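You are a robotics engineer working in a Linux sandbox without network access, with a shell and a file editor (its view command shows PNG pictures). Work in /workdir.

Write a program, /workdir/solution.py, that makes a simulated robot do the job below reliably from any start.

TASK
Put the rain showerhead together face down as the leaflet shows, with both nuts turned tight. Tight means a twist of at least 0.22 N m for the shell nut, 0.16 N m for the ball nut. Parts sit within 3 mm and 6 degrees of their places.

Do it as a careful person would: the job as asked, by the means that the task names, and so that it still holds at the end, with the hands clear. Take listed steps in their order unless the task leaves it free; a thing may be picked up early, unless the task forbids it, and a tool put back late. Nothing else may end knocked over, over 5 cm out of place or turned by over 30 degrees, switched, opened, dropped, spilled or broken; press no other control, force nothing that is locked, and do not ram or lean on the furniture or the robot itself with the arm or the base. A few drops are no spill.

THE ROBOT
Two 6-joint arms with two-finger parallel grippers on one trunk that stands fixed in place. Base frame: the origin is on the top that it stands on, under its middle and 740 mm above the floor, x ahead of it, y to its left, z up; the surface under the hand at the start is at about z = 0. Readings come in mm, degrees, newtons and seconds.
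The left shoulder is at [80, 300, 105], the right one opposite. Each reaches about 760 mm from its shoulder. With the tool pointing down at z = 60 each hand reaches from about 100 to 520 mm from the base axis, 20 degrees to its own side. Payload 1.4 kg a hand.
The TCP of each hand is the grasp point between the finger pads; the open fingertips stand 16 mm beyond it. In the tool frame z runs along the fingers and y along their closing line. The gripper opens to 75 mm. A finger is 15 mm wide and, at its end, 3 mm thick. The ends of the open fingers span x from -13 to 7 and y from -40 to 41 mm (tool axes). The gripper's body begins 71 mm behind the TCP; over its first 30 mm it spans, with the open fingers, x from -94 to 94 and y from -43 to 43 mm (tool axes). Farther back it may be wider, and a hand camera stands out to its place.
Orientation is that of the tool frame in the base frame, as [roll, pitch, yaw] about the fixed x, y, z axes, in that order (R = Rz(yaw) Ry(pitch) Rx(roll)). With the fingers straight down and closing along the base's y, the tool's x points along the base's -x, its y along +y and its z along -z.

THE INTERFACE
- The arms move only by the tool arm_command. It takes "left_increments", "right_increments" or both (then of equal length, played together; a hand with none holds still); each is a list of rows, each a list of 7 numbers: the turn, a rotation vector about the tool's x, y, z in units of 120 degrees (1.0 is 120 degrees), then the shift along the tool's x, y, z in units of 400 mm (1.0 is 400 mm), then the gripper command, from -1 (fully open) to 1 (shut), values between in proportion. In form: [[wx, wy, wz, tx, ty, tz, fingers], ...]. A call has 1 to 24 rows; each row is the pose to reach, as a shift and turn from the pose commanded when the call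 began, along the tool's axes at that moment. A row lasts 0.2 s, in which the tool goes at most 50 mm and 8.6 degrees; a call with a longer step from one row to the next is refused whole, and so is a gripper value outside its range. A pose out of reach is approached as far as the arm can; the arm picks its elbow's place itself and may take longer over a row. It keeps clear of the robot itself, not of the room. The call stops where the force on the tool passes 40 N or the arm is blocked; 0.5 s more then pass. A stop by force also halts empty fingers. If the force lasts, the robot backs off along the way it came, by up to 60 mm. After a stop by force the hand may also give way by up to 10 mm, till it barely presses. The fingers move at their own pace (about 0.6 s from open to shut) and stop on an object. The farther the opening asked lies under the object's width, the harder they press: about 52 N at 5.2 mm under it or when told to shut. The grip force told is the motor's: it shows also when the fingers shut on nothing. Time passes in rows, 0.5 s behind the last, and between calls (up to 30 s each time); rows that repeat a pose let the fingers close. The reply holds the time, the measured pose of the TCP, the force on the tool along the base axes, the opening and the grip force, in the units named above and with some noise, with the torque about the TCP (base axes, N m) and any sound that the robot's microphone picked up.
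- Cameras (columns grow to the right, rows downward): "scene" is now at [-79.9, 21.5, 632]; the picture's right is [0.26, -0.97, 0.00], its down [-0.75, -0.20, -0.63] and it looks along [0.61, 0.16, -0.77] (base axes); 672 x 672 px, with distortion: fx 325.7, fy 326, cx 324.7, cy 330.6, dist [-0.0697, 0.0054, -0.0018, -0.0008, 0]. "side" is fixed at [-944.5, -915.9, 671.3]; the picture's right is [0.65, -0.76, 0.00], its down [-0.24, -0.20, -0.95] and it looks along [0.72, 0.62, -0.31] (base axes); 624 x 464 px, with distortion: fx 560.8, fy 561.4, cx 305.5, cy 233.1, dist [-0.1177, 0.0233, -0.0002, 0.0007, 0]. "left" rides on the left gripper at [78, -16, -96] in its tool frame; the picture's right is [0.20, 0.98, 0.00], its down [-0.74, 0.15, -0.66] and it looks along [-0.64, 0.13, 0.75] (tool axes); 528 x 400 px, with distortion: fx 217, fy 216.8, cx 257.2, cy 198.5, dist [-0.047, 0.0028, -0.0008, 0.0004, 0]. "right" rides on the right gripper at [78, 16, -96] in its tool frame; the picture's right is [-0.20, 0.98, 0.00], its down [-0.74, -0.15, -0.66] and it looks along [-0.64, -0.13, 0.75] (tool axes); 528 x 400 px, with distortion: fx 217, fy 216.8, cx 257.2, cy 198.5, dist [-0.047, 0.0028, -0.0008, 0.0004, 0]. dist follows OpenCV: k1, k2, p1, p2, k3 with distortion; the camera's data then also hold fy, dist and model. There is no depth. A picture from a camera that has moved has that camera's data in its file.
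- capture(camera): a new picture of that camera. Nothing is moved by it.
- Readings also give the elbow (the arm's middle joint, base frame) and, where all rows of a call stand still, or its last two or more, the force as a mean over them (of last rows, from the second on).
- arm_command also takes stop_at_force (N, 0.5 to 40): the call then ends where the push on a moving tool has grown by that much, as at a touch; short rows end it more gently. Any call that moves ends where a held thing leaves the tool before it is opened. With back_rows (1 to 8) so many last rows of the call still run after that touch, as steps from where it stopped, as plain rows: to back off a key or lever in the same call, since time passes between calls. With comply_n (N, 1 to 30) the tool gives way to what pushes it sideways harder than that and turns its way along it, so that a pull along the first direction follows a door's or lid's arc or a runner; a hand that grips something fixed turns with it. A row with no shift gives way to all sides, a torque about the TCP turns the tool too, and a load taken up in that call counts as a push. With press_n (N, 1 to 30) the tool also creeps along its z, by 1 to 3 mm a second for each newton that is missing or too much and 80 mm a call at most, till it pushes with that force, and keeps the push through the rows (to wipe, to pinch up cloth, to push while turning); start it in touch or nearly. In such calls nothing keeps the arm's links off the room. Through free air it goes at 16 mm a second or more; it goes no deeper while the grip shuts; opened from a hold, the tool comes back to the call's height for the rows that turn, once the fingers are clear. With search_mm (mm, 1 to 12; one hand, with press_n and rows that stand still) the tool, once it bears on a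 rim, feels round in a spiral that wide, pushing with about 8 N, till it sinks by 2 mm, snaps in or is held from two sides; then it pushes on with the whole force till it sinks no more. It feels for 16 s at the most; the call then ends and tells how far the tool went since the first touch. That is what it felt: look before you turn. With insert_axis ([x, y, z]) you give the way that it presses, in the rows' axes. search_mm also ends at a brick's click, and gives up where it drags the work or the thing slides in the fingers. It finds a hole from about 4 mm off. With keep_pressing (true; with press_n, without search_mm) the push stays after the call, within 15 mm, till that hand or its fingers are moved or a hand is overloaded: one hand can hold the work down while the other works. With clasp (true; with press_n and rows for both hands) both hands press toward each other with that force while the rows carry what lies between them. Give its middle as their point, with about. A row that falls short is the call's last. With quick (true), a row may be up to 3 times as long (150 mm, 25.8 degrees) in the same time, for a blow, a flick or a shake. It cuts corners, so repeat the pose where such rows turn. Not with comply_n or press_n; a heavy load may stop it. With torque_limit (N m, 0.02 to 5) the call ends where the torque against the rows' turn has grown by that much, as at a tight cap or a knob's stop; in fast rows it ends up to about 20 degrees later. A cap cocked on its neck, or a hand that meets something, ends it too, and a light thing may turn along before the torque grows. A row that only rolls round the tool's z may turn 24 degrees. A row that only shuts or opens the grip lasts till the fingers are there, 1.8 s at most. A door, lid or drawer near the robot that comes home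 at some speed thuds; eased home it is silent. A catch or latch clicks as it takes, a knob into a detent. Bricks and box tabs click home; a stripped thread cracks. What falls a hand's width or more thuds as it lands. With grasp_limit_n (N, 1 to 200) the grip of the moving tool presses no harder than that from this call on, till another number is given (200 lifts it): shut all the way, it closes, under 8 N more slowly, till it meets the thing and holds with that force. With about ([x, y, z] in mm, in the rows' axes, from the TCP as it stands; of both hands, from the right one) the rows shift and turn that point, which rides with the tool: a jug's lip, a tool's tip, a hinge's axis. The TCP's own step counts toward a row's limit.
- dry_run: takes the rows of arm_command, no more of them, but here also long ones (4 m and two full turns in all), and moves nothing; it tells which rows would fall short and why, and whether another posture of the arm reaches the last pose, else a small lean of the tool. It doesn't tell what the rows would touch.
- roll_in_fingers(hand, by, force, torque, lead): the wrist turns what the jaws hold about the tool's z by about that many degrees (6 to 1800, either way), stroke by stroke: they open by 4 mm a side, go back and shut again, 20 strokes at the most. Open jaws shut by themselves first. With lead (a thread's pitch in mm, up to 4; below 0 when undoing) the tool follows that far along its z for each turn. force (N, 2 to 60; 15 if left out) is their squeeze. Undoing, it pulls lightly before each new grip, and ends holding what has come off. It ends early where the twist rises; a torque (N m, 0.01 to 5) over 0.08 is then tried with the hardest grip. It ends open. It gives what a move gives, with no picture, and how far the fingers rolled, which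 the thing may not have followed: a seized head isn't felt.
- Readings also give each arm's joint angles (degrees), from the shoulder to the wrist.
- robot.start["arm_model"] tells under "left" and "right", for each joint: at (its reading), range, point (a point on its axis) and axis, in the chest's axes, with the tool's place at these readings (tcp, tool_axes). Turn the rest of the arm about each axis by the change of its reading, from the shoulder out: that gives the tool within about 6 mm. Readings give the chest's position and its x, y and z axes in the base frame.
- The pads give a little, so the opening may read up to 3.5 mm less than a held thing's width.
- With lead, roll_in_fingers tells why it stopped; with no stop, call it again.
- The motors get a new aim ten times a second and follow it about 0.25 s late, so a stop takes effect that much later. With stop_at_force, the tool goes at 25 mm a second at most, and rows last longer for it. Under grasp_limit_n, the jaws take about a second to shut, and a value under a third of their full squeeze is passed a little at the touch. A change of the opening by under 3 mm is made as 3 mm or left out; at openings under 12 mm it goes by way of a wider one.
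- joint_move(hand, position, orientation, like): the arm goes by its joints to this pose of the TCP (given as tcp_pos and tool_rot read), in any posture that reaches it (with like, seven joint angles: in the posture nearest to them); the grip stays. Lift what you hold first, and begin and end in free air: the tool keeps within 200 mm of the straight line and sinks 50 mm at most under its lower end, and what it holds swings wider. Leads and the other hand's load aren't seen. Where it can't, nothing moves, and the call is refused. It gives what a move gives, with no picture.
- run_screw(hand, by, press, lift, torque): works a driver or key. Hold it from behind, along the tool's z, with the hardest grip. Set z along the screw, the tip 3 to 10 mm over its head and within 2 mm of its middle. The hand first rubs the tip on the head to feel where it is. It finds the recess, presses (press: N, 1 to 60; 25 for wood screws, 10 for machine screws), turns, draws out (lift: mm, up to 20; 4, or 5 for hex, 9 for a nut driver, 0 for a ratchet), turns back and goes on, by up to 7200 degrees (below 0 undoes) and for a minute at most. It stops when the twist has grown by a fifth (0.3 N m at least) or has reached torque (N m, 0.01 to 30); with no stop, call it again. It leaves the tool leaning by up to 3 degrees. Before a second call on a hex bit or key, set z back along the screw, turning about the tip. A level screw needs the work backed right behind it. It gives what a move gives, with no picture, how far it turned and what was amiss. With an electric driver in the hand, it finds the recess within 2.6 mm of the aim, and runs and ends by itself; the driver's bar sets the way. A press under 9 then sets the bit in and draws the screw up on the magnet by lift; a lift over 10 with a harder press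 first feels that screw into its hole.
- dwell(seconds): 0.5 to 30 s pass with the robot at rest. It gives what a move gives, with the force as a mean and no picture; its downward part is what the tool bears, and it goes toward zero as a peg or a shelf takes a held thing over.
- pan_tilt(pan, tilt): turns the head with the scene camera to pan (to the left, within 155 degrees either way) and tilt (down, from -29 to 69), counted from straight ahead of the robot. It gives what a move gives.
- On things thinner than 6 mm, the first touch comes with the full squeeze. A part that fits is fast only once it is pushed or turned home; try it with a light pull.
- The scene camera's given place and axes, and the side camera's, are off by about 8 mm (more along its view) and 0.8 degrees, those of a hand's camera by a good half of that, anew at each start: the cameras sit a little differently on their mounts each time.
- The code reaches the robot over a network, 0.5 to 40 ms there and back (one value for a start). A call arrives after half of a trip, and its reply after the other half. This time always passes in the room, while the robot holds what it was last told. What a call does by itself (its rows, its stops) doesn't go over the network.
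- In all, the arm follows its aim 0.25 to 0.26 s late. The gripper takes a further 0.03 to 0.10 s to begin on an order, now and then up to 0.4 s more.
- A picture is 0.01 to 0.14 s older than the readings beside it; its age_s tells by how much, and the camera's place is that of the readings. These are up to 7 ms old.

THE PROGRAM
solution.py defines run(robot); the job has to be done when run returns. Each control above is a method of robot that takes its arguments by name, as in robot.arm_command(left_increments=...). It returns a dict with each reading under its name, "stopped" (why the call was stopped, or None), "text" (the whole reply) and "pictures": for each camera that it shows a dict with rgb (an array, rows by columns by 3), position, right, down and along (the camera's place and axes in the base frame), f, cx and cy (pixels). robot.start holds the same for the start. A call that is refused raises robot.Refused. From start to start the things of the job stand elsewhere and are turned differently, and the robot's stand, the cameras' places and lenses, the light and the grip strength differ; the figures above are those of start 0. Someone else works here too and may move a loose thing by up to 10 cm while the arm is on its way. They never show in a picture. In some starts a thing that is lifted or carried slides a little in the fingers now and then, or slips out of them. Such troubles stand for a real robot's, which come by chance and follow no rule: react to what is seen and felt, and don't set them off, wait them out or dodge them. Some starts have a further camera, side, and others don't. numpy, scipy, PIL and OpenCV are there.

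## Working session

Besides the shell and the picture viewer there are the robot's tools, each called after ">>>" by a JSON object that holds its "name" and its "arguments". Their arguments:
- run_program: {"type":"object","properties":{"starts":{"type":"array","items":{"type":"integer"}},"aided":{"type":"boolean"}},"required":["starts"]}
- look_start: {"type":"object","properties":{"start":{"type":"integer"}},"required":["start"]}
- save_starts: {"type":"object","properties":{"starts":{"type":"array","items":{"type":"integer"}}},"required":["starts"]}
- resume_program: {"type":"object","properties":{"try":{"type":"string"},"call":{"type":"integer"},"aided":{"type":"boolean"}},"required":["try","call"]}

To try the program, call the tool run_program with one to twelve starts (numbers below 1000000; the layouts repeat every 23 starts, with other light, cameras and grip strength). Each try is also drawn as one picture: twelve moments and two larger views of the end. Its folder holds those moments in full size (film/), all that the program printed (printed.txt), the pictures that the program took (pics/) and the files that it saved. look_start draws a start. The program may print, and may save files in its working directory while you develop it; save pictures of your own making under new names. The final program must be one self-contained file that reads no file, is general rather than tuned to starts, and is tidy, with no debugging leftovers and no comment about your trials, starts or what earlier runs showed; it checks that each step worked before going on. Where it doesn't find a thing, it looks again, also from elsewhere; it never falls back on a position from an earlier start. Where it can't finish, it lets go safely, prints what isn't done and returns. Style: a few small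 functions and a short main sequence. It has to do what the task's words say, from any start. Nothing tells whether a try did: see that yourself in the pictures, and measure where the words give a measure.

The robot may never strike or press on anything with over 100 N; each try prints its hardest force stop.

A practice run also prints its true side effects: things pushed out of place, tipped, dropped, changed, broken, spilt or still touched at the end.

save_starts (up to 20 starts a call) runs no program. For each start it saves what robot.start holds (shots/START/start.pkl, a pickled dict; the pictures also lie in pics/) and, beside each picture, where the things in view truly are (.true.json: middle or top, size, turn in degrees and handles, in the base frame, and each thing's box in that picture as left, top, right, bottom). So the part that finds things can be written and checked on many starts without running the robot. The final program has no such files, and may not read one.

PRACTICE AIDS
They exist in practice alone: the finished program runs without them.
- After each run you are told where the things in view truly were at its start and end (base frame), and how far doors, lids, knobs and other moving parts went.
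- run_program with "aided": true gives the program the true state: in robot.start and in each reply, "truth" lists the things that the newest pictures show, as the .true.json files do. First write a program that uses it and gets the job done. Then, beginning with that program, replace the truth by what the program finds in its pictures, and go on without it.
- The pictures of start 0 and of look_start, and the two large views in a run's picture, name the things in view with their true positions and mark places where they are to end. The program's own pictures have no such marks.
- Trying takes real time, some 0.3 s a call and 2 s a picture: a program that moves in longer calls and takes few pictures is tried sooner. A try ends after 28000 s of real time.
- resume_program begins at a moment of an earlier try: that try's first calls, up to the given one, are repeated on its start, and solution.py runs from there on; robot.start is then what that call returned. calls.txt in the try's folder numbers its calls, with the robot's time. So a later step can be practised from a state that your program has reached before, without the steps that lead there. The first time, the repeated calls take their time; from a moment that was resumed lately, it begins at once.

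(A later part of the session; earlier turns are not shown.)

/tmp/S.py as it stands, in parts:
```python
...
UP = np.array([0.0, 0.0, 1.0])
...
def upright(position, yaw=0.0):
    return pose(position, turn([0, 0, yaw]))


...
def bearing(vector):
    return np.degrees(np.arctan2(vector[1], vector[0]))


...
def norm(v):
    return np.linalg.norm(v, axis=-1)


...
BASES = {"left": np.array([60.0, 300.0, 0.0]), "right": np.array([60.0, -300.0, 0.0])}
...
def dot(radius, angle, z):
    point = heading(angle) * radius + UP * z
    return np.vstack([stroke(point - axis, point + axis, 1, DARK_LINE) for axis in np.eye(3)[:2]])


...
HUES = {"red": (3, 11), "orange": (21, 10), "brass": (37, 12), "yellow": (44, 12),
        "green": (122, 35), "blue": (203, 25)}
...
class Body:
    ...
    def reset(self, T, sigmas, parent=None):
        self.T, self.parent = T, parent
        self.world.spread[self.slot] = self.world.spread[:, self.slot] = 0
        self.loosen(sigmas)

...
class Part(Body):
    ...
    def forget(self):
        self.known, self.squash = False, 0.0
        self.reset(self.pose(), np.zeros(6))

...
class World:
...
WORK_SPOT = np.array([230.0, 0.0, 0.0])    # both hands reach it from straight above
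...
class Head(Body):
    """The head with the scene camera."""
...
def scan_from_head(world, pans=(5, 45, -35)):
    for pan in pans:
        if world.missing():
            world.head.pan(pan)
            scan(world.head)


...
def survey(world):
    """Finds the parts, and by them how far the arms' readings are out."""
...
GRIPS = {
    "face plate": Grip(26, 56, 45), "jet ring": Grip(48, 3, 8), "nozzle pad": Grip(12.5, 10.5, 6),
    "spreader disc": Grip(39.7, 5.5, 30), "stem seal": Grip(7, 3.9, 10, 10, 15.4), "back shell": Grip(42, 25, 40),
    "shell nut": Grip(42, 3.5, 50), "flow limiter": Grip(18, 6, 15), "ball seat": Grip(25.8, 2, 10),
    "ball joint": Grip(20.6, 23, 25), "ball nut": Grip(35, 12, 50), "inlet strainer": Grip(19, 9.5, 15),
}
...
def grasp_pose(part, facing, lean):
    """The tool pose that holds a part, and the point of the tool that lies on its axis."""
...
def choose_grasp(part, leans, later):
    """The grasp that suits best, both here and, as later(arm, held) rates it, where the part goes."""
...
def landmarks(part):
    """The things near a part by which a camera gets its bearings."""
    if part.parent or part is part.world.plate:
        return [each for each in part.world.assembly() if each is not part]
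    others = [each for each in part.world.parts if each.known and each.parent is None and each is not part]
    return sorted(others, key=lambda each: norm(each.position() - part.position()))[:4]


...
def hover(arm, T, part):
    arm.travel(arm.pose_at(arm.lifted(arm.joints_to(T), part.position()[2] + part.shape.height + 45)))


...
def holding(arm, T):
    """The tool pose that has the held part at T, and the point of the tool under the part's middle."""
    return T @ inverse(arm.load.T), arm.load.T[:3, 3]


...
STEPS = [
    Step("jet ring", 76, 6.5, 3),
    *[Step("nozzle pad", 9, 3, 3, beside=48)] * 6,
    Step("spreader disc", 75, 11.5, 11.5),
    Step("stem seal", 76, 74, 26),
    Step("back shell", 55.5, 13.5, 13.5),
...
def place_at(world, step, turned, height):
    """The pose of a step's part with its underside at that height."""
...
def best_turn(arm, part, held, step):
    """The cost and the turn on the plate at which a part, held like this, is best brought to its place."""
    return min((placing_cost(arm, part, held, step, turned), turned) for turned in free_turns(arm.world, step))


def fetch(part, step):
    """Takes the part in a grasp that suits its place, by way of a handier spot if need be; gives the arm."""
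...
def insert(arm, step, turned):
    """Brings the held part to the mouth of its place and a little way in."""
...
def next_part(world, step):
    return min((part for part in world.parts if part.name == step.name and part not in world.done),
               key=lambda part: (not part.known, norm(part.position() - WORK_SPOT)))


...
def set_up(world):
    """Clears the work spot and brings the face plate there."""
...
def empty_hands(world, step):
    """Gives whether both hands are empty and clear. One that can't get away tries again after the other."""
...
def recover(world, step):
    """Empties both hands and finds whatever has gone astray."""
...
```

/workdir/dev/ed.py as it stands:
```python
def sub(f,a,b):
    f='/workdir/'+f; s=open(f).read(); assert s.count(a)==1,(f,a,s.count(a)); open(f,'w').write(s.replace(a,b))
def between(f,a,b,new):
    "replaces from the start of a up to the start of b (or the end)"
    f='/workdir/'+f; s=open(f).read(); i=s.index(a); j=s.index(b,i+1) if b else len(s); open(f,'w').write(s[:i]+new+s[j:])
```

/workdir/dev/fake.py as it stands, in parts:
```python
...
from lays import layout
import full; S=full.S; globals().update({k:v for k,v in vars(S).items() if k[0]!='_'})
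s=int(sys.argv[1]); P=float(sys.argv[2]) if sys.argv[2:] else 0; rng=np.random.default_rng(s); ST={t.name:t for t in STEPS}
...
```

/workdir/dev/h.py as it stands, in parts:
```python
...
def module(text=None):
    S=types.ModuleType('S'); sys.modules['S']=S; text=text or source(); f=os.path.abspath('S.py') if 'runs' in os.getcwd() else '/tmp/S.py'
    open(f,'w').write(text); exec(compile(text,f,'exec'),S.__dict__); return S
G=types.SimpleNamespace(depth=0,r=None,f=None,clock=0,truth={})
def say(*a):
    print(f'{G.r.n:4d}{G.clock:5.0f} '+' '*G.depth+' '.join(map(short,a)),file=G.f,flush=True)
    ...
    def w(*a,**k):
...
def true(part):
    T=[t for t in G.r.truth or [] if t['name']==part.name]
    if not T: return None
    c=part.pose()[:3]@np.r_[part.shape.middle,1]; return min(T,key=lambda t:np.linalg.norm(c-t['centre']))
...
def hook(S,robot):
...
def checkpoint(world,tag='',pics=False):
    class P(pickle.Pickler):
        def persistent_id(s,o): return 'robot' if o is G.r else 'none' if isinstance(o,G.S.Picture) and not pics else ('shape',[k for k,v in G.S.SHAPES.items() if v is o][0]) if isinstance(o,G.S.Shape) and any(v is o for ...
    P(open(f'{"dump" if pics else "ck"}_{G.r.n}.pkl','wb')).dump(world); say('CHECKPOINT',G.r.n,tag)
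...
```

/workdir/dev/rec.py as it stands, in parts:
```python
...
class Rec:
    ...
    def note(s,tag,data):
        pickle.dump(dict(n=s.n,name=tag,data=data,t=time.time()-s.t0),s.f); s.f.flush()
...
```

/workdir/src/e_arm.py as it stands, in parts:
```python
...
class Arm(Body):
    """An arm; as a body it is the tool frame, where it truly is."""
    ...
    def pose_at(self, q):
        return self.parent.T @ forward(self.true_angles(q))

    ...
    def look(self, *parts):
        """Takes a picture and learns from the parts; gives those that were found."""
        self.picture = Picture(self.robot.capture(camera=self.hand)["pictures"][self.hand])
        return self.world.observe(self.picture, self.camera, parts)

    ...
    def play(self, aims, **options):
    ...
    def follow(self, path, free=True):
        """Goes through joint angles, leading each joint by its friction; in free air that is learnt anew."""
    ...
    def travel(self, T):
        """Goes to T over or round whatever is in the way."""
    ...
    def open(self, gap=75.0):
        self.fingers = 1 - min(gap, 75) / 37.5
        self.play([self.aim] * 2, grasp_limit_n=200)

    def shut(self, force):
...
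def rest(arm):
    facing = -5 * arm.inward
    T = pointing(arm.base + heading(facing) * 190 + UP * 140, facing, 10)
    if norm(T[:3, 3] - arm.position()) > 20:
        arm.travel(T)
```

```bash
cd /workdir/dev && python see.py 048_start42 179:pad 180:pad 191:pad 192:pad 194:pad 195:pad 203:pad 204:pad size=330 pad=1.7; ./T 048_42 181 190 250 | cut -c1-250
```

```text
 188 225 dip L [248.4 -31.3 35.5] [3.9 -0.1 26.6] 8 = -2.32 [1] [-2.3 -1.1 -0.3] [-4. 5.8 4. ] nozzle pad: est [250.2 -33.4 16.5] tilt 1.4 true [250 -40 18] y-60 t14
 190 228 press L [248.4 -31.3 35.5] [3.9 -0.1 26.6] 6 = -2.04 [2] [-1.8 -1. -0.6] nozzle pad: est [250.1 -33.7 16.9] tilt 1.4 true [250 -40 18] y-60 t14
```

View /workdir/m1.png

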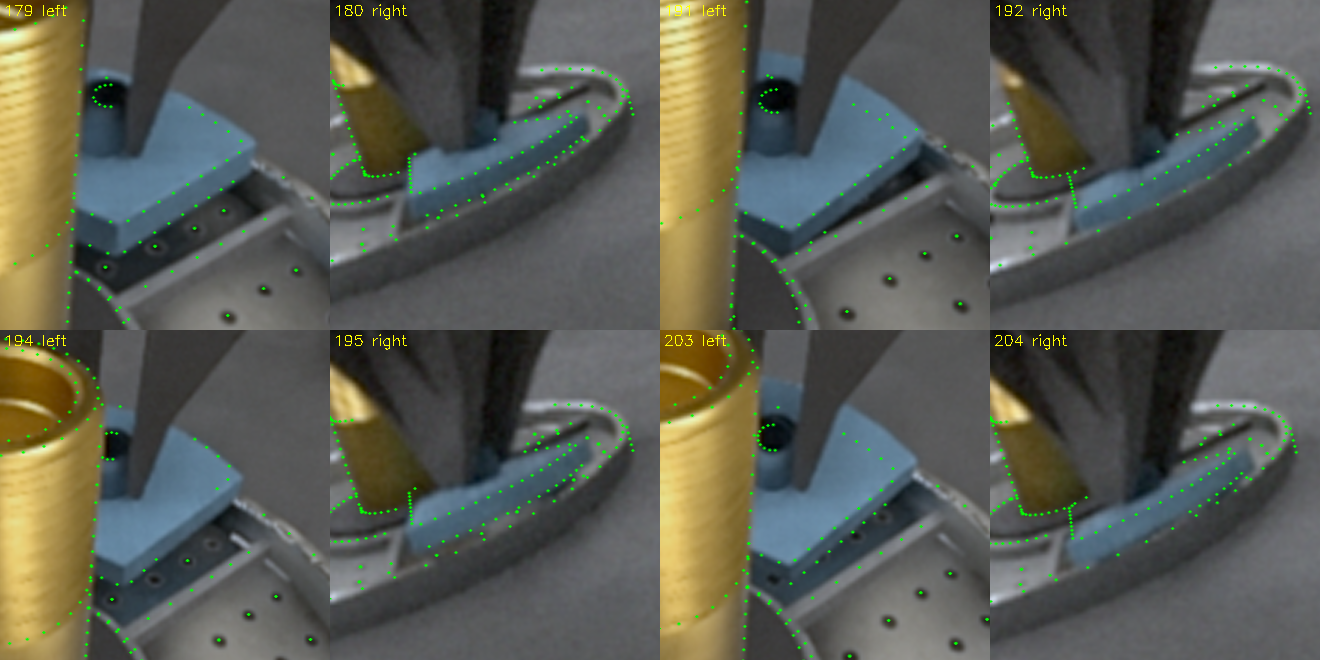

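```bash
cd /workdir/dev && ./T 048_46 886 916 150 | grep -v "travel"; ./T 048_46 762 783 200 | grep "dip\|shut\|load\|press"; python jr.py jet 048 | cut -c1-215
```

```text
 890 1044 look L banut:0.75/1
 890 1044 look L #bajoin:0.14/0
 890 1044 look L #bajoin:0.23/11
 890 1044 FORGET ball joint: est [470.8 454.4 19.3] tilt 0.0 true [523 520 20] y118 t0
 890 1044 CHECKPOINT 890 dump
 890 1044 !take_hold Trouble('the ball joint is not where it was')
 890 1044 >recover . ball_joint
 896 1049 look S bashel:0.62/5
 898 1049 look S
 898 1049 FOUND ball joint: est [553. -498.1 19.3] tilt 0.0 true [523 520 20] y118 t0
 898 1049 >search .
 898 1049 >fit ball_joint ball_joint
 898 1049 choose_grasp ball_joint (15,25,0,35,-10) . = (49.64,-21.90,25,R) [0]
 898 1049 >take_hold ball_joint (49.64,-21.90,25,R)
 903 1058 look R #bajoin:0.14/1
 903 1058 look R #bajoin:0.16/1
 903 1058 FORGET ball joint: est [553. -498.1 19.3] tilt 0.0 true [523 520 20] y118 t0
 903 1058 CHECKPOINT 903 dump
 903 1058 !take_hold Trouble('the ball joint is not where it was')
 903 1058 >recover . ball_joint
 909 1064 look S #bashel:0.42/11
 911 1064 look S
 913 1064 look S
 915 1064 look S

 762 899 load 0.65/2/53 0.65/1/53 0.57/10/29 [-1.1 0.5 -1. -0.7 0.3 0. ]
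 768 909 load #0.38/1/56 #0.37/1/56 0.58/9/35 [0. 0. 0. 0. 0. 0.]
 771 911 load #0.38/1/55 #0.34/1/55 #0.43/1/55 [0. 0. 0. 0. 0. 0.]
 779 920 dip L [227.1 6.5 96.7] [3.5 -0.3 21.1] 9 = -3.08 [1] [-3.1 -0.2 -0.2] [-1.9 6.4 2.4] flow limiter: est [229.8 1.6 78.6] tilt 1.3 true [230 -1 80] y-120 t0
 781 922 press L [227.1 6.5 96.7] [3.5 -0.3 21.1] 6 = -3.00 [2] [-2.8 0.2 -0.5] flow limiter: est [229.6 1.2 79. ] tilt 1.0 true [229 -1 81] y-120 t1
 782 922 load #0.30/2/47 #0.34/1/47 0.64/7/28 [-2.4 1.5 3.8 14.8 22.4 1. ]
048_42 l lean 35 41.00 1.90 142: -10.08 miss 0.5 0.1 t2 pitch -36>-37(0.73) | >slide_home
048_46 l lean 35 44.50 6.60 165: -3.91 miss 0.9 -0.7 t2 pitch -34>-34(0.56) | 179: -3.74 miss 0.3 -0.9 t2 pitch -51>-57(0.29) | 189: -8.84 miss 0.4 -0.6 t5 pitch -29>-33(0.50) | >slide_home
048_47 l lean 15 44.00 7.30 140: -9.94 miss 0.3 -0. t4 pitch -16>-10(0.74) | >slide_home
048_48 r lean 15 42.20 11.30 116: -1.52 miss 0. 0. t1 pitch -15>-13(0.83) | 129: -4.24 miss 0.2 0.4 t1 pitch -13>-13(0.85) | 140: -2.03 miss 0.4 0.3 t2 pitch -13>-8(0.70) | >slide_home
048_49 r lean 15 42.40 8.80 144: -9.28 miss 0.4 -0.2 t2 pitch -15>-16(0.71) | >slide_home
048_50 r lean 25 43.10 8.00 165: -1.71 miss 0.7 -0.2 t2 pitch -25>-27(0.71) | >slide_home
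048_51 l lean 15 44.60 6.40 144: -2.30 miss 0. -0.2 t2 pitch -15>-8(0.85) | 158: -4.52 miss 0. 0. t2 pitch -9>-7(0.76) | >slide_home
048_52 l lean 15 44.60 6.20 180: -1.25 miss -0.3 -0.1 t2 pitch -13>-9(0.82) | 189: -5.05 miss 0.3 -0.3 t1 pitch -9>-6(0.82) | 198: -8.68 miss 0.7 0.5 t12 pitch -6>-22(0.84) | 208: -9.11 miss 1.2 -0.2 t2 pitch -19>-1
048_53 l lean 25 44.50 5.70 193: -8.50 miss 0.6 -0.3 t2 pitch -25>-22(0.82) | >slide_home
048_54 l lean 35 42.50 11.40 145: -4.62 miss 1. -0.1 t1 pitch -34>-36(0.71) | >slide_home
048_60 l lean 15 42.80 8.90 142: -8.60 miss 0.5 -0.4 t1 pitch -14>-11(0.63) | >slide_home
```

```bash
cd /workdir/dev && python - <<'E'
from ed import *
sub('src/e_arm.py','''        self.fingers = 1 - min(gap, 75) / 37.5
        self.play([self.aim] * 2, grasp_limit_n=200)
''','''        """Opens the fingers, and only then lifts the limit on their squeeze."""
        was_shut, self.fingers = self.fingers == 1, 1 - min(gap, 75) / 37.5
        if was_shut:
            self.play([self.aim])
        self.play([self.aim] * 2, grasp_limit_n=200)
''')
E
cat > drops.py <<'E'
"practice: lets parts fall on the way to the plate and takes pictures of how they lie"
from h import *
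S=module(); globals().update({k:v for k,v in vars(S).items() if k[0]!='_' and k!='run'})
def drop(w,name,rng):
    step=next(s for s in STEPS if s.name==name); part=next_part(w,step)
    arm=S.fetch(part,step); turned=best_turn(arm,part,part.T,step)[1]
    rows=arm.rows; follow=arm.follow; st=dict(k=0,at=999)
    def fo(path,*a,**k):
        far=[i for i,q in enumerate(path) if norm((arm.pose_at(q)[:3,3]-WORK_SPOT)[:2])>60]
        st.update(k=0,at=rng.integers(1,max(far,default=3)+2)); arm.rows=ro; return follow(path,*a,**k)
    def ro(aims):
        d=rows(aims)
        for row in d[arm.hand+'_increments']:
            st['k']+=1
            if st['k']>st['at']: row[6]=arm.fingers=1-(GRIPS[name].width+4)/37.5
        return d
    arm.follow=fo
    try: arm.travel(holding(arm,place_at(w,step,turned,max(step.mouth+15,90)).dot(np.eye(4)) if step.host=='face plate' else upright(WORK_SPOT+UP*(step.mouth+15),bearing(w.plate.T[:3,0])+turned))[0])
    except Trouble: pass
    del arm.follow,arm.rows
    arm.open(); arm.load=None; part.forget(); S.empty_hands(w,step)
    return part,step
def run(robot):
    r=hook(S,robot); w=G.w=World(); w.head=Head(w,r); w.arms=[Arm(w,r,h) for h in BASES]; rng=np.random.default_rng(int(os.getcwd().split('start')[-1]))
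    for i,s in enumerate(STEPS): STEPS[i]=s._replace(host='face plate')
    for k in range(3):
        try:
            if k: S.recover(w,STEPS[0])
            if w.table is None: S.survey(w)
            set_up(w); break
        except Trouble: pass
    for name in ('ball joint','ball nut','inlet strainer','flow limiter','spreader disc','back shell'):
        try:
            part,step=drop(w,name,rng); r.note('tag',name)
            for pan in (5,45,-35): w.head.pan(pan); w.head.look(*[p for p in w.parts if p.known and p.shape.colour in HUES]); checkpoint(w,'eye S '+name,True)
            t=true(part); say('LANDED',name,t and str((t['centre'],t['tilt'],t['yaw'])))
            if not t or t['centre'][2]<0: continue
            at=np.array(t['centre'])*[1,1,0]; arm=min(w.arms,key=lambda a:norm(a.base-at))
            part.reset(upright(at+UP*t['foot_top_z'][0]),np.zeros(6)); part.known=True
            g=choose_grasp(part,(15,25,0,35,47),lambda *a:0)
            if g.arm:
                arm=g.arm; arm.fingers=-1.
                hover(arm,grasp_pose(part,g.facing,g.lean)[0],part); arm.look(*landmarks(part)*int(arm.q[2]>55)); checkpoint(w,f'eye {arm.hand} close '+name,True)
            rest(arm); arm.look(); checkpoint(w,f'eye {arm.hand} rest '+name,True)
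        except Trouble as e:
            say('TROUBLE',str(e)); S.empty_hands(w,STEPS[0]); scan_from_head(w)
        except Exception: say(traceback.format_exc())
E
cat > ../solution.py <<'E'
import sys; sys.path.insert(0,'/workdir/dev')
from drops import run
E
sed 's/^import full; S=full.S/import drops as full; S=full.S/' fake.py > /tmp/fake_d.py && python /tmp/fake_d.py 5; grep "LANDED\|TROUBLE\|Error" /tmp/fake/5/trace.txt | head; rm -f /tmp/fake/*/*.pkl; du -sh ../runs; df -h /workdir | tail -1; ls -la ../runs/048_start46/dump_890.pkl
```

```text
9.2G	../runs
/dev/vda        252G   12G   70G  15% /
-rw-r--r-- 1 agent agent 33548488 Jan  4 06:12 ../runs/048_start46/dump_890.pklTraceback (most recent call last):
  File "/tmp/fake_d.py", line 61, in <module>
    os.makedirs(f'/tmp/fake/{s}',exist_ok=True); os.chdir(f'/tmp/fake/{s}'); full.run(F)
                                                                             ~~~~~~~~^^^
  File "/workdir/dev/drops.py", line 24, in run
    r=hook(S,robot); w=G.w=World(); w.head=Head(w,r); w.arms=[Arm(w,r,h) for h in BASES]; rng=np.random.default_rng(int(os.getcwd().split('start')[-1]))
                                                                                                                    ~~~^^^^^^^^^^^^^^^^^^^^^^^^^^^^^^^^
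ValueError: invalid literal for int() with base 10: '/tmp/fake/5'
```

```bash
cd /workdir/dev && sed -i "s/+name,True)/+name)/g; s/int(os.getcwd().split('start')\[-1\])/int(os.getcwd().split('start')[-1].split('\/')[-1])/" drops.py && python /tmp/fake_d.py 5 | cut -c1-200; grep "LANDED\|TROUBLE\|Error" /tmp/fake/5/trace.txt | cut -c1-150| head
```

```text
5 done 0  293  239 CHECKPOINT 293 eye left rest back shell
 124  100 LANDED ball joint ([377.0, 158.0, 19.0], 0, np.float64(149.37030850481366))
 156  127 LANDED ball nut ([396.0, 202.0, 16.0], 0, np.float64(-39.90965843051767))
 187  152 LANDED inlet strainer ([247.0, 653.0, 8.0], 0, np.float64(82.00165353757278))
 219  177 LANDED flow limiter ([225.0, -109.0, 6.0], 0, np.float64(-30.999190355136815))
 252  203 LANDED spreader disc ([403.0, 280.0, 7.0], 0, np.float64(-23.00848807810651))
 286  230 LANDED back shell ([361.0, 465.0, 17.0], 0, np.float64(-94.98739986323838))
```

>>> {"name": "run_program", "arguments": {"starts": [1,2,4,5,6,8,9,11], "aided": true}}

```text
start 1: the program ran to its end; ended at 366 s after 320 calls; force stops 0; side effects: none; picture: runs/049_start1/film.png
truly, at the start (base frame, mm): face plate middle [368.0, 69.0, 38.0], turned -60.0 degrees; nozzle pad middle [301.0, -132.0, 10.0], turned -76.0 degrees; nozzle pad middle [158.0, 47.0, 10.0], turned 119.0 degrees; nozzle pad middle [194.0, -121.0, 10.0], turned 92.0 degrees; nozzle pad middle [537.0, -209.0, 10.0], turned -102.0 degrees; nozzle pad middle [416.0, -200.0, 10.0], turned 145.0 degrees; nozzle pad middle [398.0, -322.0, 10.0], turned -143.0 degrees; jet ring middle [525.0, 80.0, 4.0], turned -48.0 degrees; spreader disc middle [354.0, 293.0, 7.0], turned -109.0 degrees; stem seal middle [510.0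, -59.0, 4.0], turned 15.0 degrees; back shell middle [582.0, 466.0, 17.0], turned 133.0 degrees; flow limiter middle [314.0, -330.0, 6.0], turned -12.0 degrees; ball seat middle [504.0, -271.0, 5.0], turned 93.0 degrees; ball joint middle [511.0, 149.0, 20.0], turned -79.0 degrees; inlet strainer middle [238.0, 405.0, 8.0], turned -73.0 degrees; shell nut middle [574.0, 294.0, 5.0], turned 38.0 degrees
truly, at the end (base frame, mm): face plate middle [230.0, -6.0, 38.0], turned -80.0 degrees; nozzle pad middle [301.0, -132.0, 10.0], turned -76.0 degrees; nozzle pad middle [224.0, 183.0, 10.0], turned -162.0 degrees; nozzle pad middle [250.0, -244.0, 10.0], turned 40.0 degrees; nozzle pad middle [537.0, -209.0, 10.0], turned -102.0 degrees; nozzle pad middle [416.0, -200.0, 10.0], turned 145.0 degrees; nozzle pad middle [398.0, -322.0, 10.0], turned -143.0 degrees; jet ring middle [525.0, 80.0, 4.0], turned -48.0 degrees; spreader disc middle [350.0, 294.0, 7.0], turned -109.0 degrees; stem seal middle [510.0, -59.0, 4.0], turned 15.0 degrees; back shell middle [571.0, 461.0, 17.0], turned 133.0 degrees; flow limiter middle [262.0, -83.0, 6.0], turned 165.0 degrees; ball seat middle [504.0, -271.0, 5.0], turned 93.0 degrees; ball joint middle [303.0, 136.0, 12.0], turned -134.0 degrees; inlet strainer middle [370.0, 179.0, 8.0], turned -132.0 degrees; shell nut middle [574.0, 294.0, 5.0], turned 38.0 degrees

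start 2: the program ran to its end; ended at 318 s after 281 calls; force stops 0; side effects: none; picture: runs/049_start2/film.png
truly, at the start (base frame, mm): face plate middle [421.0, -174.0, 38.0], turned -58.0 degrees; nozzle pad middle [394.0, -339.0, 10.0], turned -171.0 degrees; nozzle pad middle [218.0, -267.0, 10.0], turned -56.0 degrees; nozzle pad middle [348.0, -641.0, 10.0], turned 177.0 degrees; nozzle pad middle [448.0, -426.0, 10.0], turned -6.0 degrees; nozzle pad middle [643.0, -585.0, 10.0], turned 163.0 degrees; nozzle pad middle [479.0, -548.0, 10.0], turned -82.0 degrees; jet ring middle [282.0, -498.0, 4.0], turned -83.0 degrees; spreader disc middle [186.0, 81.0, 7.0], turned -148.0 degrees; stem seal middle [580.0, -326.0, 4.0], turned -156.0 degrees; back shell middle [408.0, 136.0, 17.0], turned 178.0 degrees; flow limiter middle [215.0, -405.0, 6.0], turned 3.0 degrees; ball seat middle [550.0, -451.0, 5.0], turned 145.0 degrees; ball joint middle [185.0, -144.0, 20.0], turned 115.0 degrees; inlet strainer middle [439.0, -1.0, 8.0], turned 158.0 degrees; shell nut middle [511.0, 11.0, 5.0], turned 8.0 degrees
truly, at the end (base frame, mm): face plate middle [231.0, 2.0, 38.0], turned -20.0 degrees; nozzle pad middle [394.0, -339.0, 10.0], turned -171.0 degrees; nozzle pad middle [218.0, -267.0, 10.0], turned -56.0 degrees; nozzle pad middle [348.0, -641.0, 10.0], turned 177.0 degrees; nozzle pad middle [448.0, -426.0, 10.0], turned -6.0 degrees; nozzle pad middle [643.0, -585.0, 10.0], turned 163.0 degrees; nozzle pad middle [479.0, -548.0, 10.0], turned -82.0 degrees; jet ring middle [282.0, -498.0, 4.0], turned -83.0 degrees; spreader disc middle [312.0, 252.0, 7.0], turned -87.0 degrees; stem seal middle [580.0, -326.0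, 4.0], turned -156.0 degrees; back shell middle [336.0, 91.0, 25.0], turned 161.0 degrees; flow limiter middle [234.0, -409.0, 6.0], turned 5.0 degrees; ball seat middle [550.0, -451.0, 5.0], turned 145.0 degrees; ball joint middle [228.0, -94.0, 12.0], turned 133.0 degrees; inlet strainer middle [451.0, 9.0, 10.0], turned 131.0 degrees; shell nut middle [511.0, 11.0, 5.0], turned 8.0 degrees

start 4: the program ran to its end; ended at 424 s after 370 calls; force stops 0; side effects: none; picture: runs/049_start4/film.png
truly, at the start (base frame, mm): face plate middle [378.0, 56.0, 38.0], turned -92.0 degrees; nozzle pad middle [266.0, 92.0, 10.0], turned -1.0 degrees; nozzle pad middle [372.0, -393.0, 10.0], turned -66.0 degrees; nozzle pad middle [425.0, -88.0, 10.0], turned -120.0 degrees; nozzle pad middle [179.0, -238.0, 10.0], turned -173.0 degrees; nozzle pad middle [362.0, -273.0, 10.0], turned 62.0 degrees; nozzle pad middle [480.0, -326.0, 10.0], turned -55.0 degrees; jet ring middle [535.0, -23.0, 4.0], turned -158.0 degrees; spreader disc middle [155.0, 131.0, 7.0], turned -96.0 degrees; stem seal middle [246.0, -29.0, 4.0], turned -4.0 degrees; back shell middle [456.0, 376.0, 17.0], turned -90.0 degrees; flow limiter middle [232.0, -166.0, 6.0], turned 14.0 degrees; ball seat middle [563.0, -318.0, 5.0], turned -154.0 degrees; ball joint middle [292.0, 533.0, 20.0], turned -106.0 degrees; inlet strainer middle [344.0, 531.0, 8.0], turned 51.0 degrees; shell nut middle [510.0, 228.0, 5.0], turned -4.0 degrees
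truly, at the end (base frame, mm): face plate middle [229.0, 1.0, 38.0], turned -120.0 degrees; nozzle pad middle [321.0, 211.0, 10.0], turned 20.0 degrees; nozzle pad middle [372.0, -393.0, 10.0], turned -66.0 degrees; nozzle pad middle [425.0, -88.0, 10.0], turned -120.0 degrees; nozzle pad middle [179.0, -238.0, 10.0], turned -173.0 degrees; nozzle pad middle [362.0, -273.0, 10.0], turned 62.0 degrees; nozzle pad middle [480.0, -326.0, 10.0], turned -55.0 degrees; jet ring middle [535.0, -23.0, 4.0], turned -158.0 degrees; spreader disc middle [293.0, 93.0, 16.0], turned -78.0 degrees; stem seal middle [313.0, -156.0, 4.0], turned -12.0 degrees; back shell middle [319.0, 68.0, 29.0], turned -150.0 degrees; flow limiter middle [230.0, -168.0, 6.0], turned 14.0 degrees; ball seat middle [563.0, -318.0, 5.0], turned -154.0 degrees; ball joint middle [429.0, 246.0, 12.0], turned -109.0 degrees; inlet strainer middle [292.0, 91.0, 9.0], turned -37.0 degrees; shell nut middle [510.0, 228.0, 5.0], turned -4.0 degrees

start 5: the program ran to its end; ended at 359 s after 313 calls; force stops 0; side effects: none; picture: runs/049_start5/film.png
truly, at the start (base frame, mm): face plate middle [339.0, 66.0, 38.0], turned 174.0 degrees; nozzle pad middle [489.0, 117.0, 10.0], turned -169.0 degrees; nozzle pad middle [308.0, -93.0, 10.0], turned 104.0 degrees; nozzle pad middle [516.0, -262.0, 10.0], turned 154.0 degrees; nozzle pad middle [489.0, 312.0, 10.0], turned 132.0 degrees; nozzle pad middle [448.0, -151.0, 10.0], turned -139.0 degrees; nozzle pad middle [328.0, -189.0, 10.0], turned 113.0 degrees; jet ring middle [144.0, 25.0, 4.0], turned -153.0 degrees; spreader disc middle [326.0, 288.0, 7.0], turned 5.0 degrees; stem seal middle [461.0, -52.0, 4.0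], turned 166.0 degrees; back shell middle [262.0, 530.0, 17.0], turned -84.0 degrees; flow limiter middle [210.0, -152.0, 6.0], turned -37.0 degrees; ball seat middle [117.0, -128.0, 5.0], turned -9.0 degrees; ball joint middle [454.0, 199.0, 20.0], turned 158.0 degrees; inlet strainer middle [249.0, 657.0, 8.0], turned 82.0 degrees; shell nut middle [209.0, 228.0, 5.0], turned -73.0 degrees
truly, at the end (base frame, mm): face plate middle [232.0, 1.0, 38.0], turned 160.0 degrees; nozzle pad middle [489.0, 117.0, 10.0], turned -169.0 degrees; nozzle pad middle [396.0, -287.0, 10.0], turned 59.0 degrees; nozzle pad middle [516.0, -262.0, 10.0], turned 154.0 degrees; nozzle pad middle [489.0, 313.0, 10.0], turned 131.0 degrees; nozzle pad middle [448.0, -151.0, 10.0], turned -139.0 degrees; nozzle pad middle [328.0, -189.0, 10.0], turned 113.0 degrees; jet ring middle [87.0, 102.0, 4.0], turned -133.0 degrees; spreader disc middle [396.0, 285.0, 12.0], turned -18.0 degrees; stem seal middle [461.0, -52.0, 4.0], turned 166.0 degrees; back shell middle [343.0, 509.0, 17.0], turned -94.0 degrees; flow limiter middle [233.0, -152.0, 6.0], turned -35.0 degrees; ball seat middle [117.0, -128.0, 5.0], turned -9.0 degrees; ball joint middle [289.0, 73.0, 12.0], turned -144.0 degrees; inlet strainer middle [259.0, 659.0, 9.0], turned 97.0 degrees; shell nut middle [209.0, 228.0, 5.0], turned -73.0 degrees

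start 6: the program ran to its end; ended at 369 s after 327 calls; force stops 0; side effects: none; picture: runs/049_start6/film.png
truly, at the start (base frame, mm): face plate middle [488.0, 188.0, 38.0], turned -99.0 degrees; nozzle pad middle [327.0, 4.0, 10.0], turned -144.0 degrees; nozzle pad middle [216.0, -334.0, 10.0], turned 85.0 degrees; nozzle pad middle [402.0, -297.0, 10.0], turned 170.0 degrees; nozzle pad middle [446.0, -128.0, 10.0], turned 64.0 degrees; nozzle pad middle [317.0, 157.0, 10.0], turned -137.0 degrees; nozzle pad middle [551.0, 44.0, 10.0], turned 4.0 degrees; jet ring middle [199.0, 54.0, 4.0], turned 114.0 degrees; spreader disc middle [304.0, 400.0, 7.0], turned 87.0 degrees; stem seal middle [228.0, -230.0, 4.0], turned -77.0 degrees; back shell middle [589.0, 484.0, 17.0], turned 158.0 degrees; flow limiter middle [287.0, -83.0, 6.0], turned -168.0 degrees; ball seat middle [275.0, -158.0, 5.0], turned -74.0 degrees; ball joint middle [323.0, 250.0, 20.0], turned -70.0 degrees; inlet strainer middle [151.0, 593.0, 8.0], turned -164.0 degrees; shell nut middle [197.0, 220.0, 5.0], turned 1.0 degrees
truly, at the end (base frame, mm): face plate middle [225.0, 3.0, 38.0], turned -140.0 degrees; nozzle pad middle [84.0, -102.0, 10.0], turned -138.0 degrees; nozzle pad middle [216.0, -334.0, 10.0], turned 85.0 degrees; nozzle pad middle [402.0, -297.0, 10.0], turned 170.0 degrees; nozzle pad middle [446.0, -128.0, 10.0], turned 64.0 degrees; nozzle pad middle [315.0, 150.0, 10.0], turned -141.0 degrees; nozzle pad middle [551.0, 44.0, 10.0], turned 4.0 degrees; jet ring middle [210.0, 527.0, 4.0], turned -126.0 degrees; spreader disc middle [338.0, 440.0, 7.0], turned 88.0 degrees; stem seal middle [228.0, -230.0, 4.0], turned -77.0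 degrees; back shell middle [327.0, 95.0, 27.0], turned 100.0 degrees; flow limiter middle [332.0, -217.0, 9.0], turned 107.0 degrees; ball seat middle [275.0, -158.0, 5.0], turned -74.0 degrees; ball joint middle [324.0, 221.0, 12.0], turned -80.0 degrees; inlet strainer middle [301.0, 445.0, 13.0], turned 138.0 degrees; shell nut middle [197.0, 220.0, 5.0], turned 1.0 degrees

start 8: the program ran to its end; ended at 361 s after 315 calls; force stops 0; side effects: none; picture: runs/049_start8/film.png
truly, at the start (base frame, mm): face plate middle [370.0, 185.0, 38.0], turned -96.0 degrees; nozzle pad middle [248.0, -21.0, 10.0], turned 93.0 degrees; nozzle pad middle [241.0, 261.0, 10.0], turned -156.0 degrees; nozzle pad middle [426.0, -158.0, 10.0], turned -75.0 degrees; nozzle pad middle [155.0, 145.0, 10.0], turned 177.0 degrees; nozzle pad middle [361.0, -59.0, 10.0], turned -141.0 degrees; nozzle pad middle [360.0, 35.0, 10.0], turned 147.0 degrees; jet ring middle [502.0, 316.0, 4.0], turned 112.0 degrees; spreader disc middle [189.0, 438.0, 7.0], turned -177.0 degrees; stem seal middle [483.0, -26.0, 4.0], turned 132.0 degrees; back shell middle [420.0, 508.0, 17.0], turned -12.0 degrees; flow limiter middle [457.0, 71.0, 6.0], turned -36.0 degrees; ball seat middle [170.0, 56.0, 5.0], turned 117.0 degrees; ball joint middle [343.0, 379.0, 20.0], turned 114.0 degrees; inlet strainer middle [306.0, 340.0, 8.0], turned 82.0 degrees; shell nut middle [503.0, 167.0, 5.0], turned 110.0 degrees
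truly, at the end (base frame, mm): face plate middle [227.0, 3.0, 38.0], turned -140.0 degrees; nozzle pad middle [327.0, -231.0, 10.0], turned 61.0 degrees; nozzle pad middle [241.0, 261.0, 10.0], turned -156.0 degrees; nozzle pad middle [426.0, -158.0, 10.0], turned -75.0 degrees; nozzle pad middle [155.0, 145.0, 10.0], turned 177.0 degrees; nozzle pad middle [361.0, -59.0, 10.0], turned -141.0 degrees; nozzle pad middle [360.0, 35.0, 10.0], turned 147.0 degrees; jet ring middle [502.0, 316.0, 4.0], turned 112.0 degrees; spreader disc middle [190.0, 441.0, 7.0], turned -177.0 degrees; stem seal middle [483.0, -26.0, 4.0], turned 132.0 degrees; back shell middle [392.0, 456.0, 17.0], turned -20.0 degrees; flow limiter middle [284.0, 106.0, 6.0], turned -28.0 degrees; ball seat middle [248.0, -167.0, 5.0], turned 78.0 degrees; ball joint middle [437.0, 215.0, 12.0], turned 73.0 degrees; inlet strainer middle [404.0, 343.0, 9.0], turned 88.0 degrees; shell nut middle [503.0, 167.0, 5.0], turned 110.0 degrees

start 9: the program ran to its end; ended at 381 s after 322 calls; force stops 0; side effects: none; picture: runs/049_start9/film.png
truly, at the start (base frame, mm): face plate middle [316.0, 131.0, 38.0], turned 82.0 degrees; nozzle pad middle [520.0, -157.0, 10.0], turned -108.0 degrees; nozzle pad middle [289.0, 315.0, 10.0], turned 136.0 degrees; nozzle pad middle [331.0, -51.0, 10.0], turned -105.0 degrees; nozzle pad middle [489.0, 78.0, 10.0], turned 94.0 degrees; nozzle pad middle [340.0, -165.0, 10.0], turned -17.0 degrees; nozzle pad middle [359.0, -262.0, 10.0], turned 93.0 degrees; jet ring middle [112.0, -66.0, 4.0], turned -8.0 degrees; spreader disc middle [325.0, 480.0, 7.0], turned 21.0 degrees; stem seal middle [212.0, -20.0, 4.0], turned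 73.0 degrees; back shell middle [594.0, 569.0, 17.0], turned 177.0 degrees; flow limiter middle [212.0, -226.0, 6.0], turned 104.0 degrees; ball seat middle [389.0, 9.0, 5.0], turned 137.0 degrees; ball joint middle [539.0, 143.0, 20.0], turned 138.0 degrees; inlet strainer middle [432.0, 140.0, 8.0], turned 37.0 degrees; shell nut middle [447.0, 243.0, 5.0], turned -87.0 degrees
truly, at the end (base frame, mm): face plate middle [229.0, 0.0, 38.0], turned 60.0 degrees; nozzle pad middle [520.0, -157.0, 10.0], turned -108.0 degrees; nozzle pad middle [289.0, 315.0, 10.0], turned 136.0 degrees; nozzle pad middle [88.0, 95.0, 10.0], turned -40.0 degrees; nozzle pad middle [489.0, 78.0, 10.0], turned 94.0 degrees; nozzle pad middle [340.0, -165.0, 10.0], turned -17.0 degrees; nozzle pad middle [359.0, -262.0, 10.0], turned 93.0 degrees; jet ring middle [112.0, -66.0, 4.0], turned -8.0 degrees; spreader disc middle [324.0, 480.0, 7.0], turned 21.0 degrees; stem seal middle [409.0, 333.0, 4.0], turned 152.0 degrees; back shell middle [378.0, 452.0, 25.0], turned -173.0 degrees; flow limiter middle [216.0, -225.0, 6.0], turned 104.0 degrees; ball seat middle [389.0, 9.0, 5.0], turned 137.0 degrees; ball joint middle [449.0, 204.0, 12.0], turned -160.0 degrees; inlet strainer middle [344.0, 77.0, 9.0], turned 45.0 degrees; shell nut middle [446.0, 245.0, 5.0], turned -87.0 degrees

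start 11: the program ran to its end; ended at 352 s after 336 calls; force stops 0; side effects: none; picture: runs/049_start11/film.png
truly, at the start (base frame, mm): face plate middle [327.0, -167.0, 38.0], turned 9.0 degrees; nozzle pad middle [516.0, -254.0, 10.0], turned -161.0 degrees; nozzle pad middle [226.0, -382.0, 10.0], turned -5.0 degrees; nozzle pad middle [538.0, -583.0, 10.0], turned -90.0 degrees; nozzle pad middle [459.0, -387.0, 10.0], turned -168.0 degrees; nozzle pad middle [379.0, -310.0, 10.0], turned 89.0 degrees; nozzle pad middle [302.0, -578.0, 10.0], turned -83.0 degrees; jet ring middle [322.0, -476.0, 4.0], turned 6.0 degrees; spreader disc middle [140.0, -115.0, 7.0], turned -87.0 degrees; stem seal middle [437.0, -504.0, 4.0], turned -3.0 degrees; back shell middle [472.0, 200.0, 17.0], turned -68.0 degrees; flow limiter middle [544.0, -165.0, 6.0], turned -157.0 degrees; ball seat middle [529.0, -333.0, 5.0], turned -50.0 degrees; ball joint middle [463.0, -87.0, 20.0], turned 4.0 degrees; inlet strainer middle [191.0, 296.0, 8.0], turned 55.0 degrees; shell nut middle [361.0, 21.0, 5.0], turned 168.0 degrees
truly, at the end (base frame, mm): face plate middle [232.0, -2.0, 38.0], turned 39.0 degrees; nozzle pad middle [516.0, -254.0, 10.0], turned -161.0 degrees; nozzle pad middle [226.0, -382.0, 10.0], turned -5.0 degrees; nozzle pad middle [538.0, -583.0, 10.0], turned -90.0 degrees; nozzle pad middle [459.0, -387.0, 10.0], turned -168.0 degrees; nozzle pad middle [379.0, -310.0, 10.0], turned 89.0 degrees; nozzle pad middle [302.0, -578.0, 10.0], turned -83.0 degrees; jet ring middle [322.0, -476.0, 4.0], turned 6.0 degrees; spreader disc middle [336.0, 130.0, 7.0], turned -37.0 degrees; stem seal middle [437.0, -504.0, 4.0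], turned -3.0 degrees; back shell middle [391.0, 215.0, 20.0], turned -69.0 degrees; flow limiter middle [374.0, -222.0, 6.0], turned 57.0 degrees; ball seat middle [529.0, -333.0, 5.0], turned -50.0 degrees; ball joint middle [464.0, -85.0, 20.0], turned 4.0 degrees; inlet strainer middle [369.0, 221.0, 9.0], turned -65.0 degrees; shell nut middle [361.0, 21.0, 5.0], turned 168.0 degrees
```

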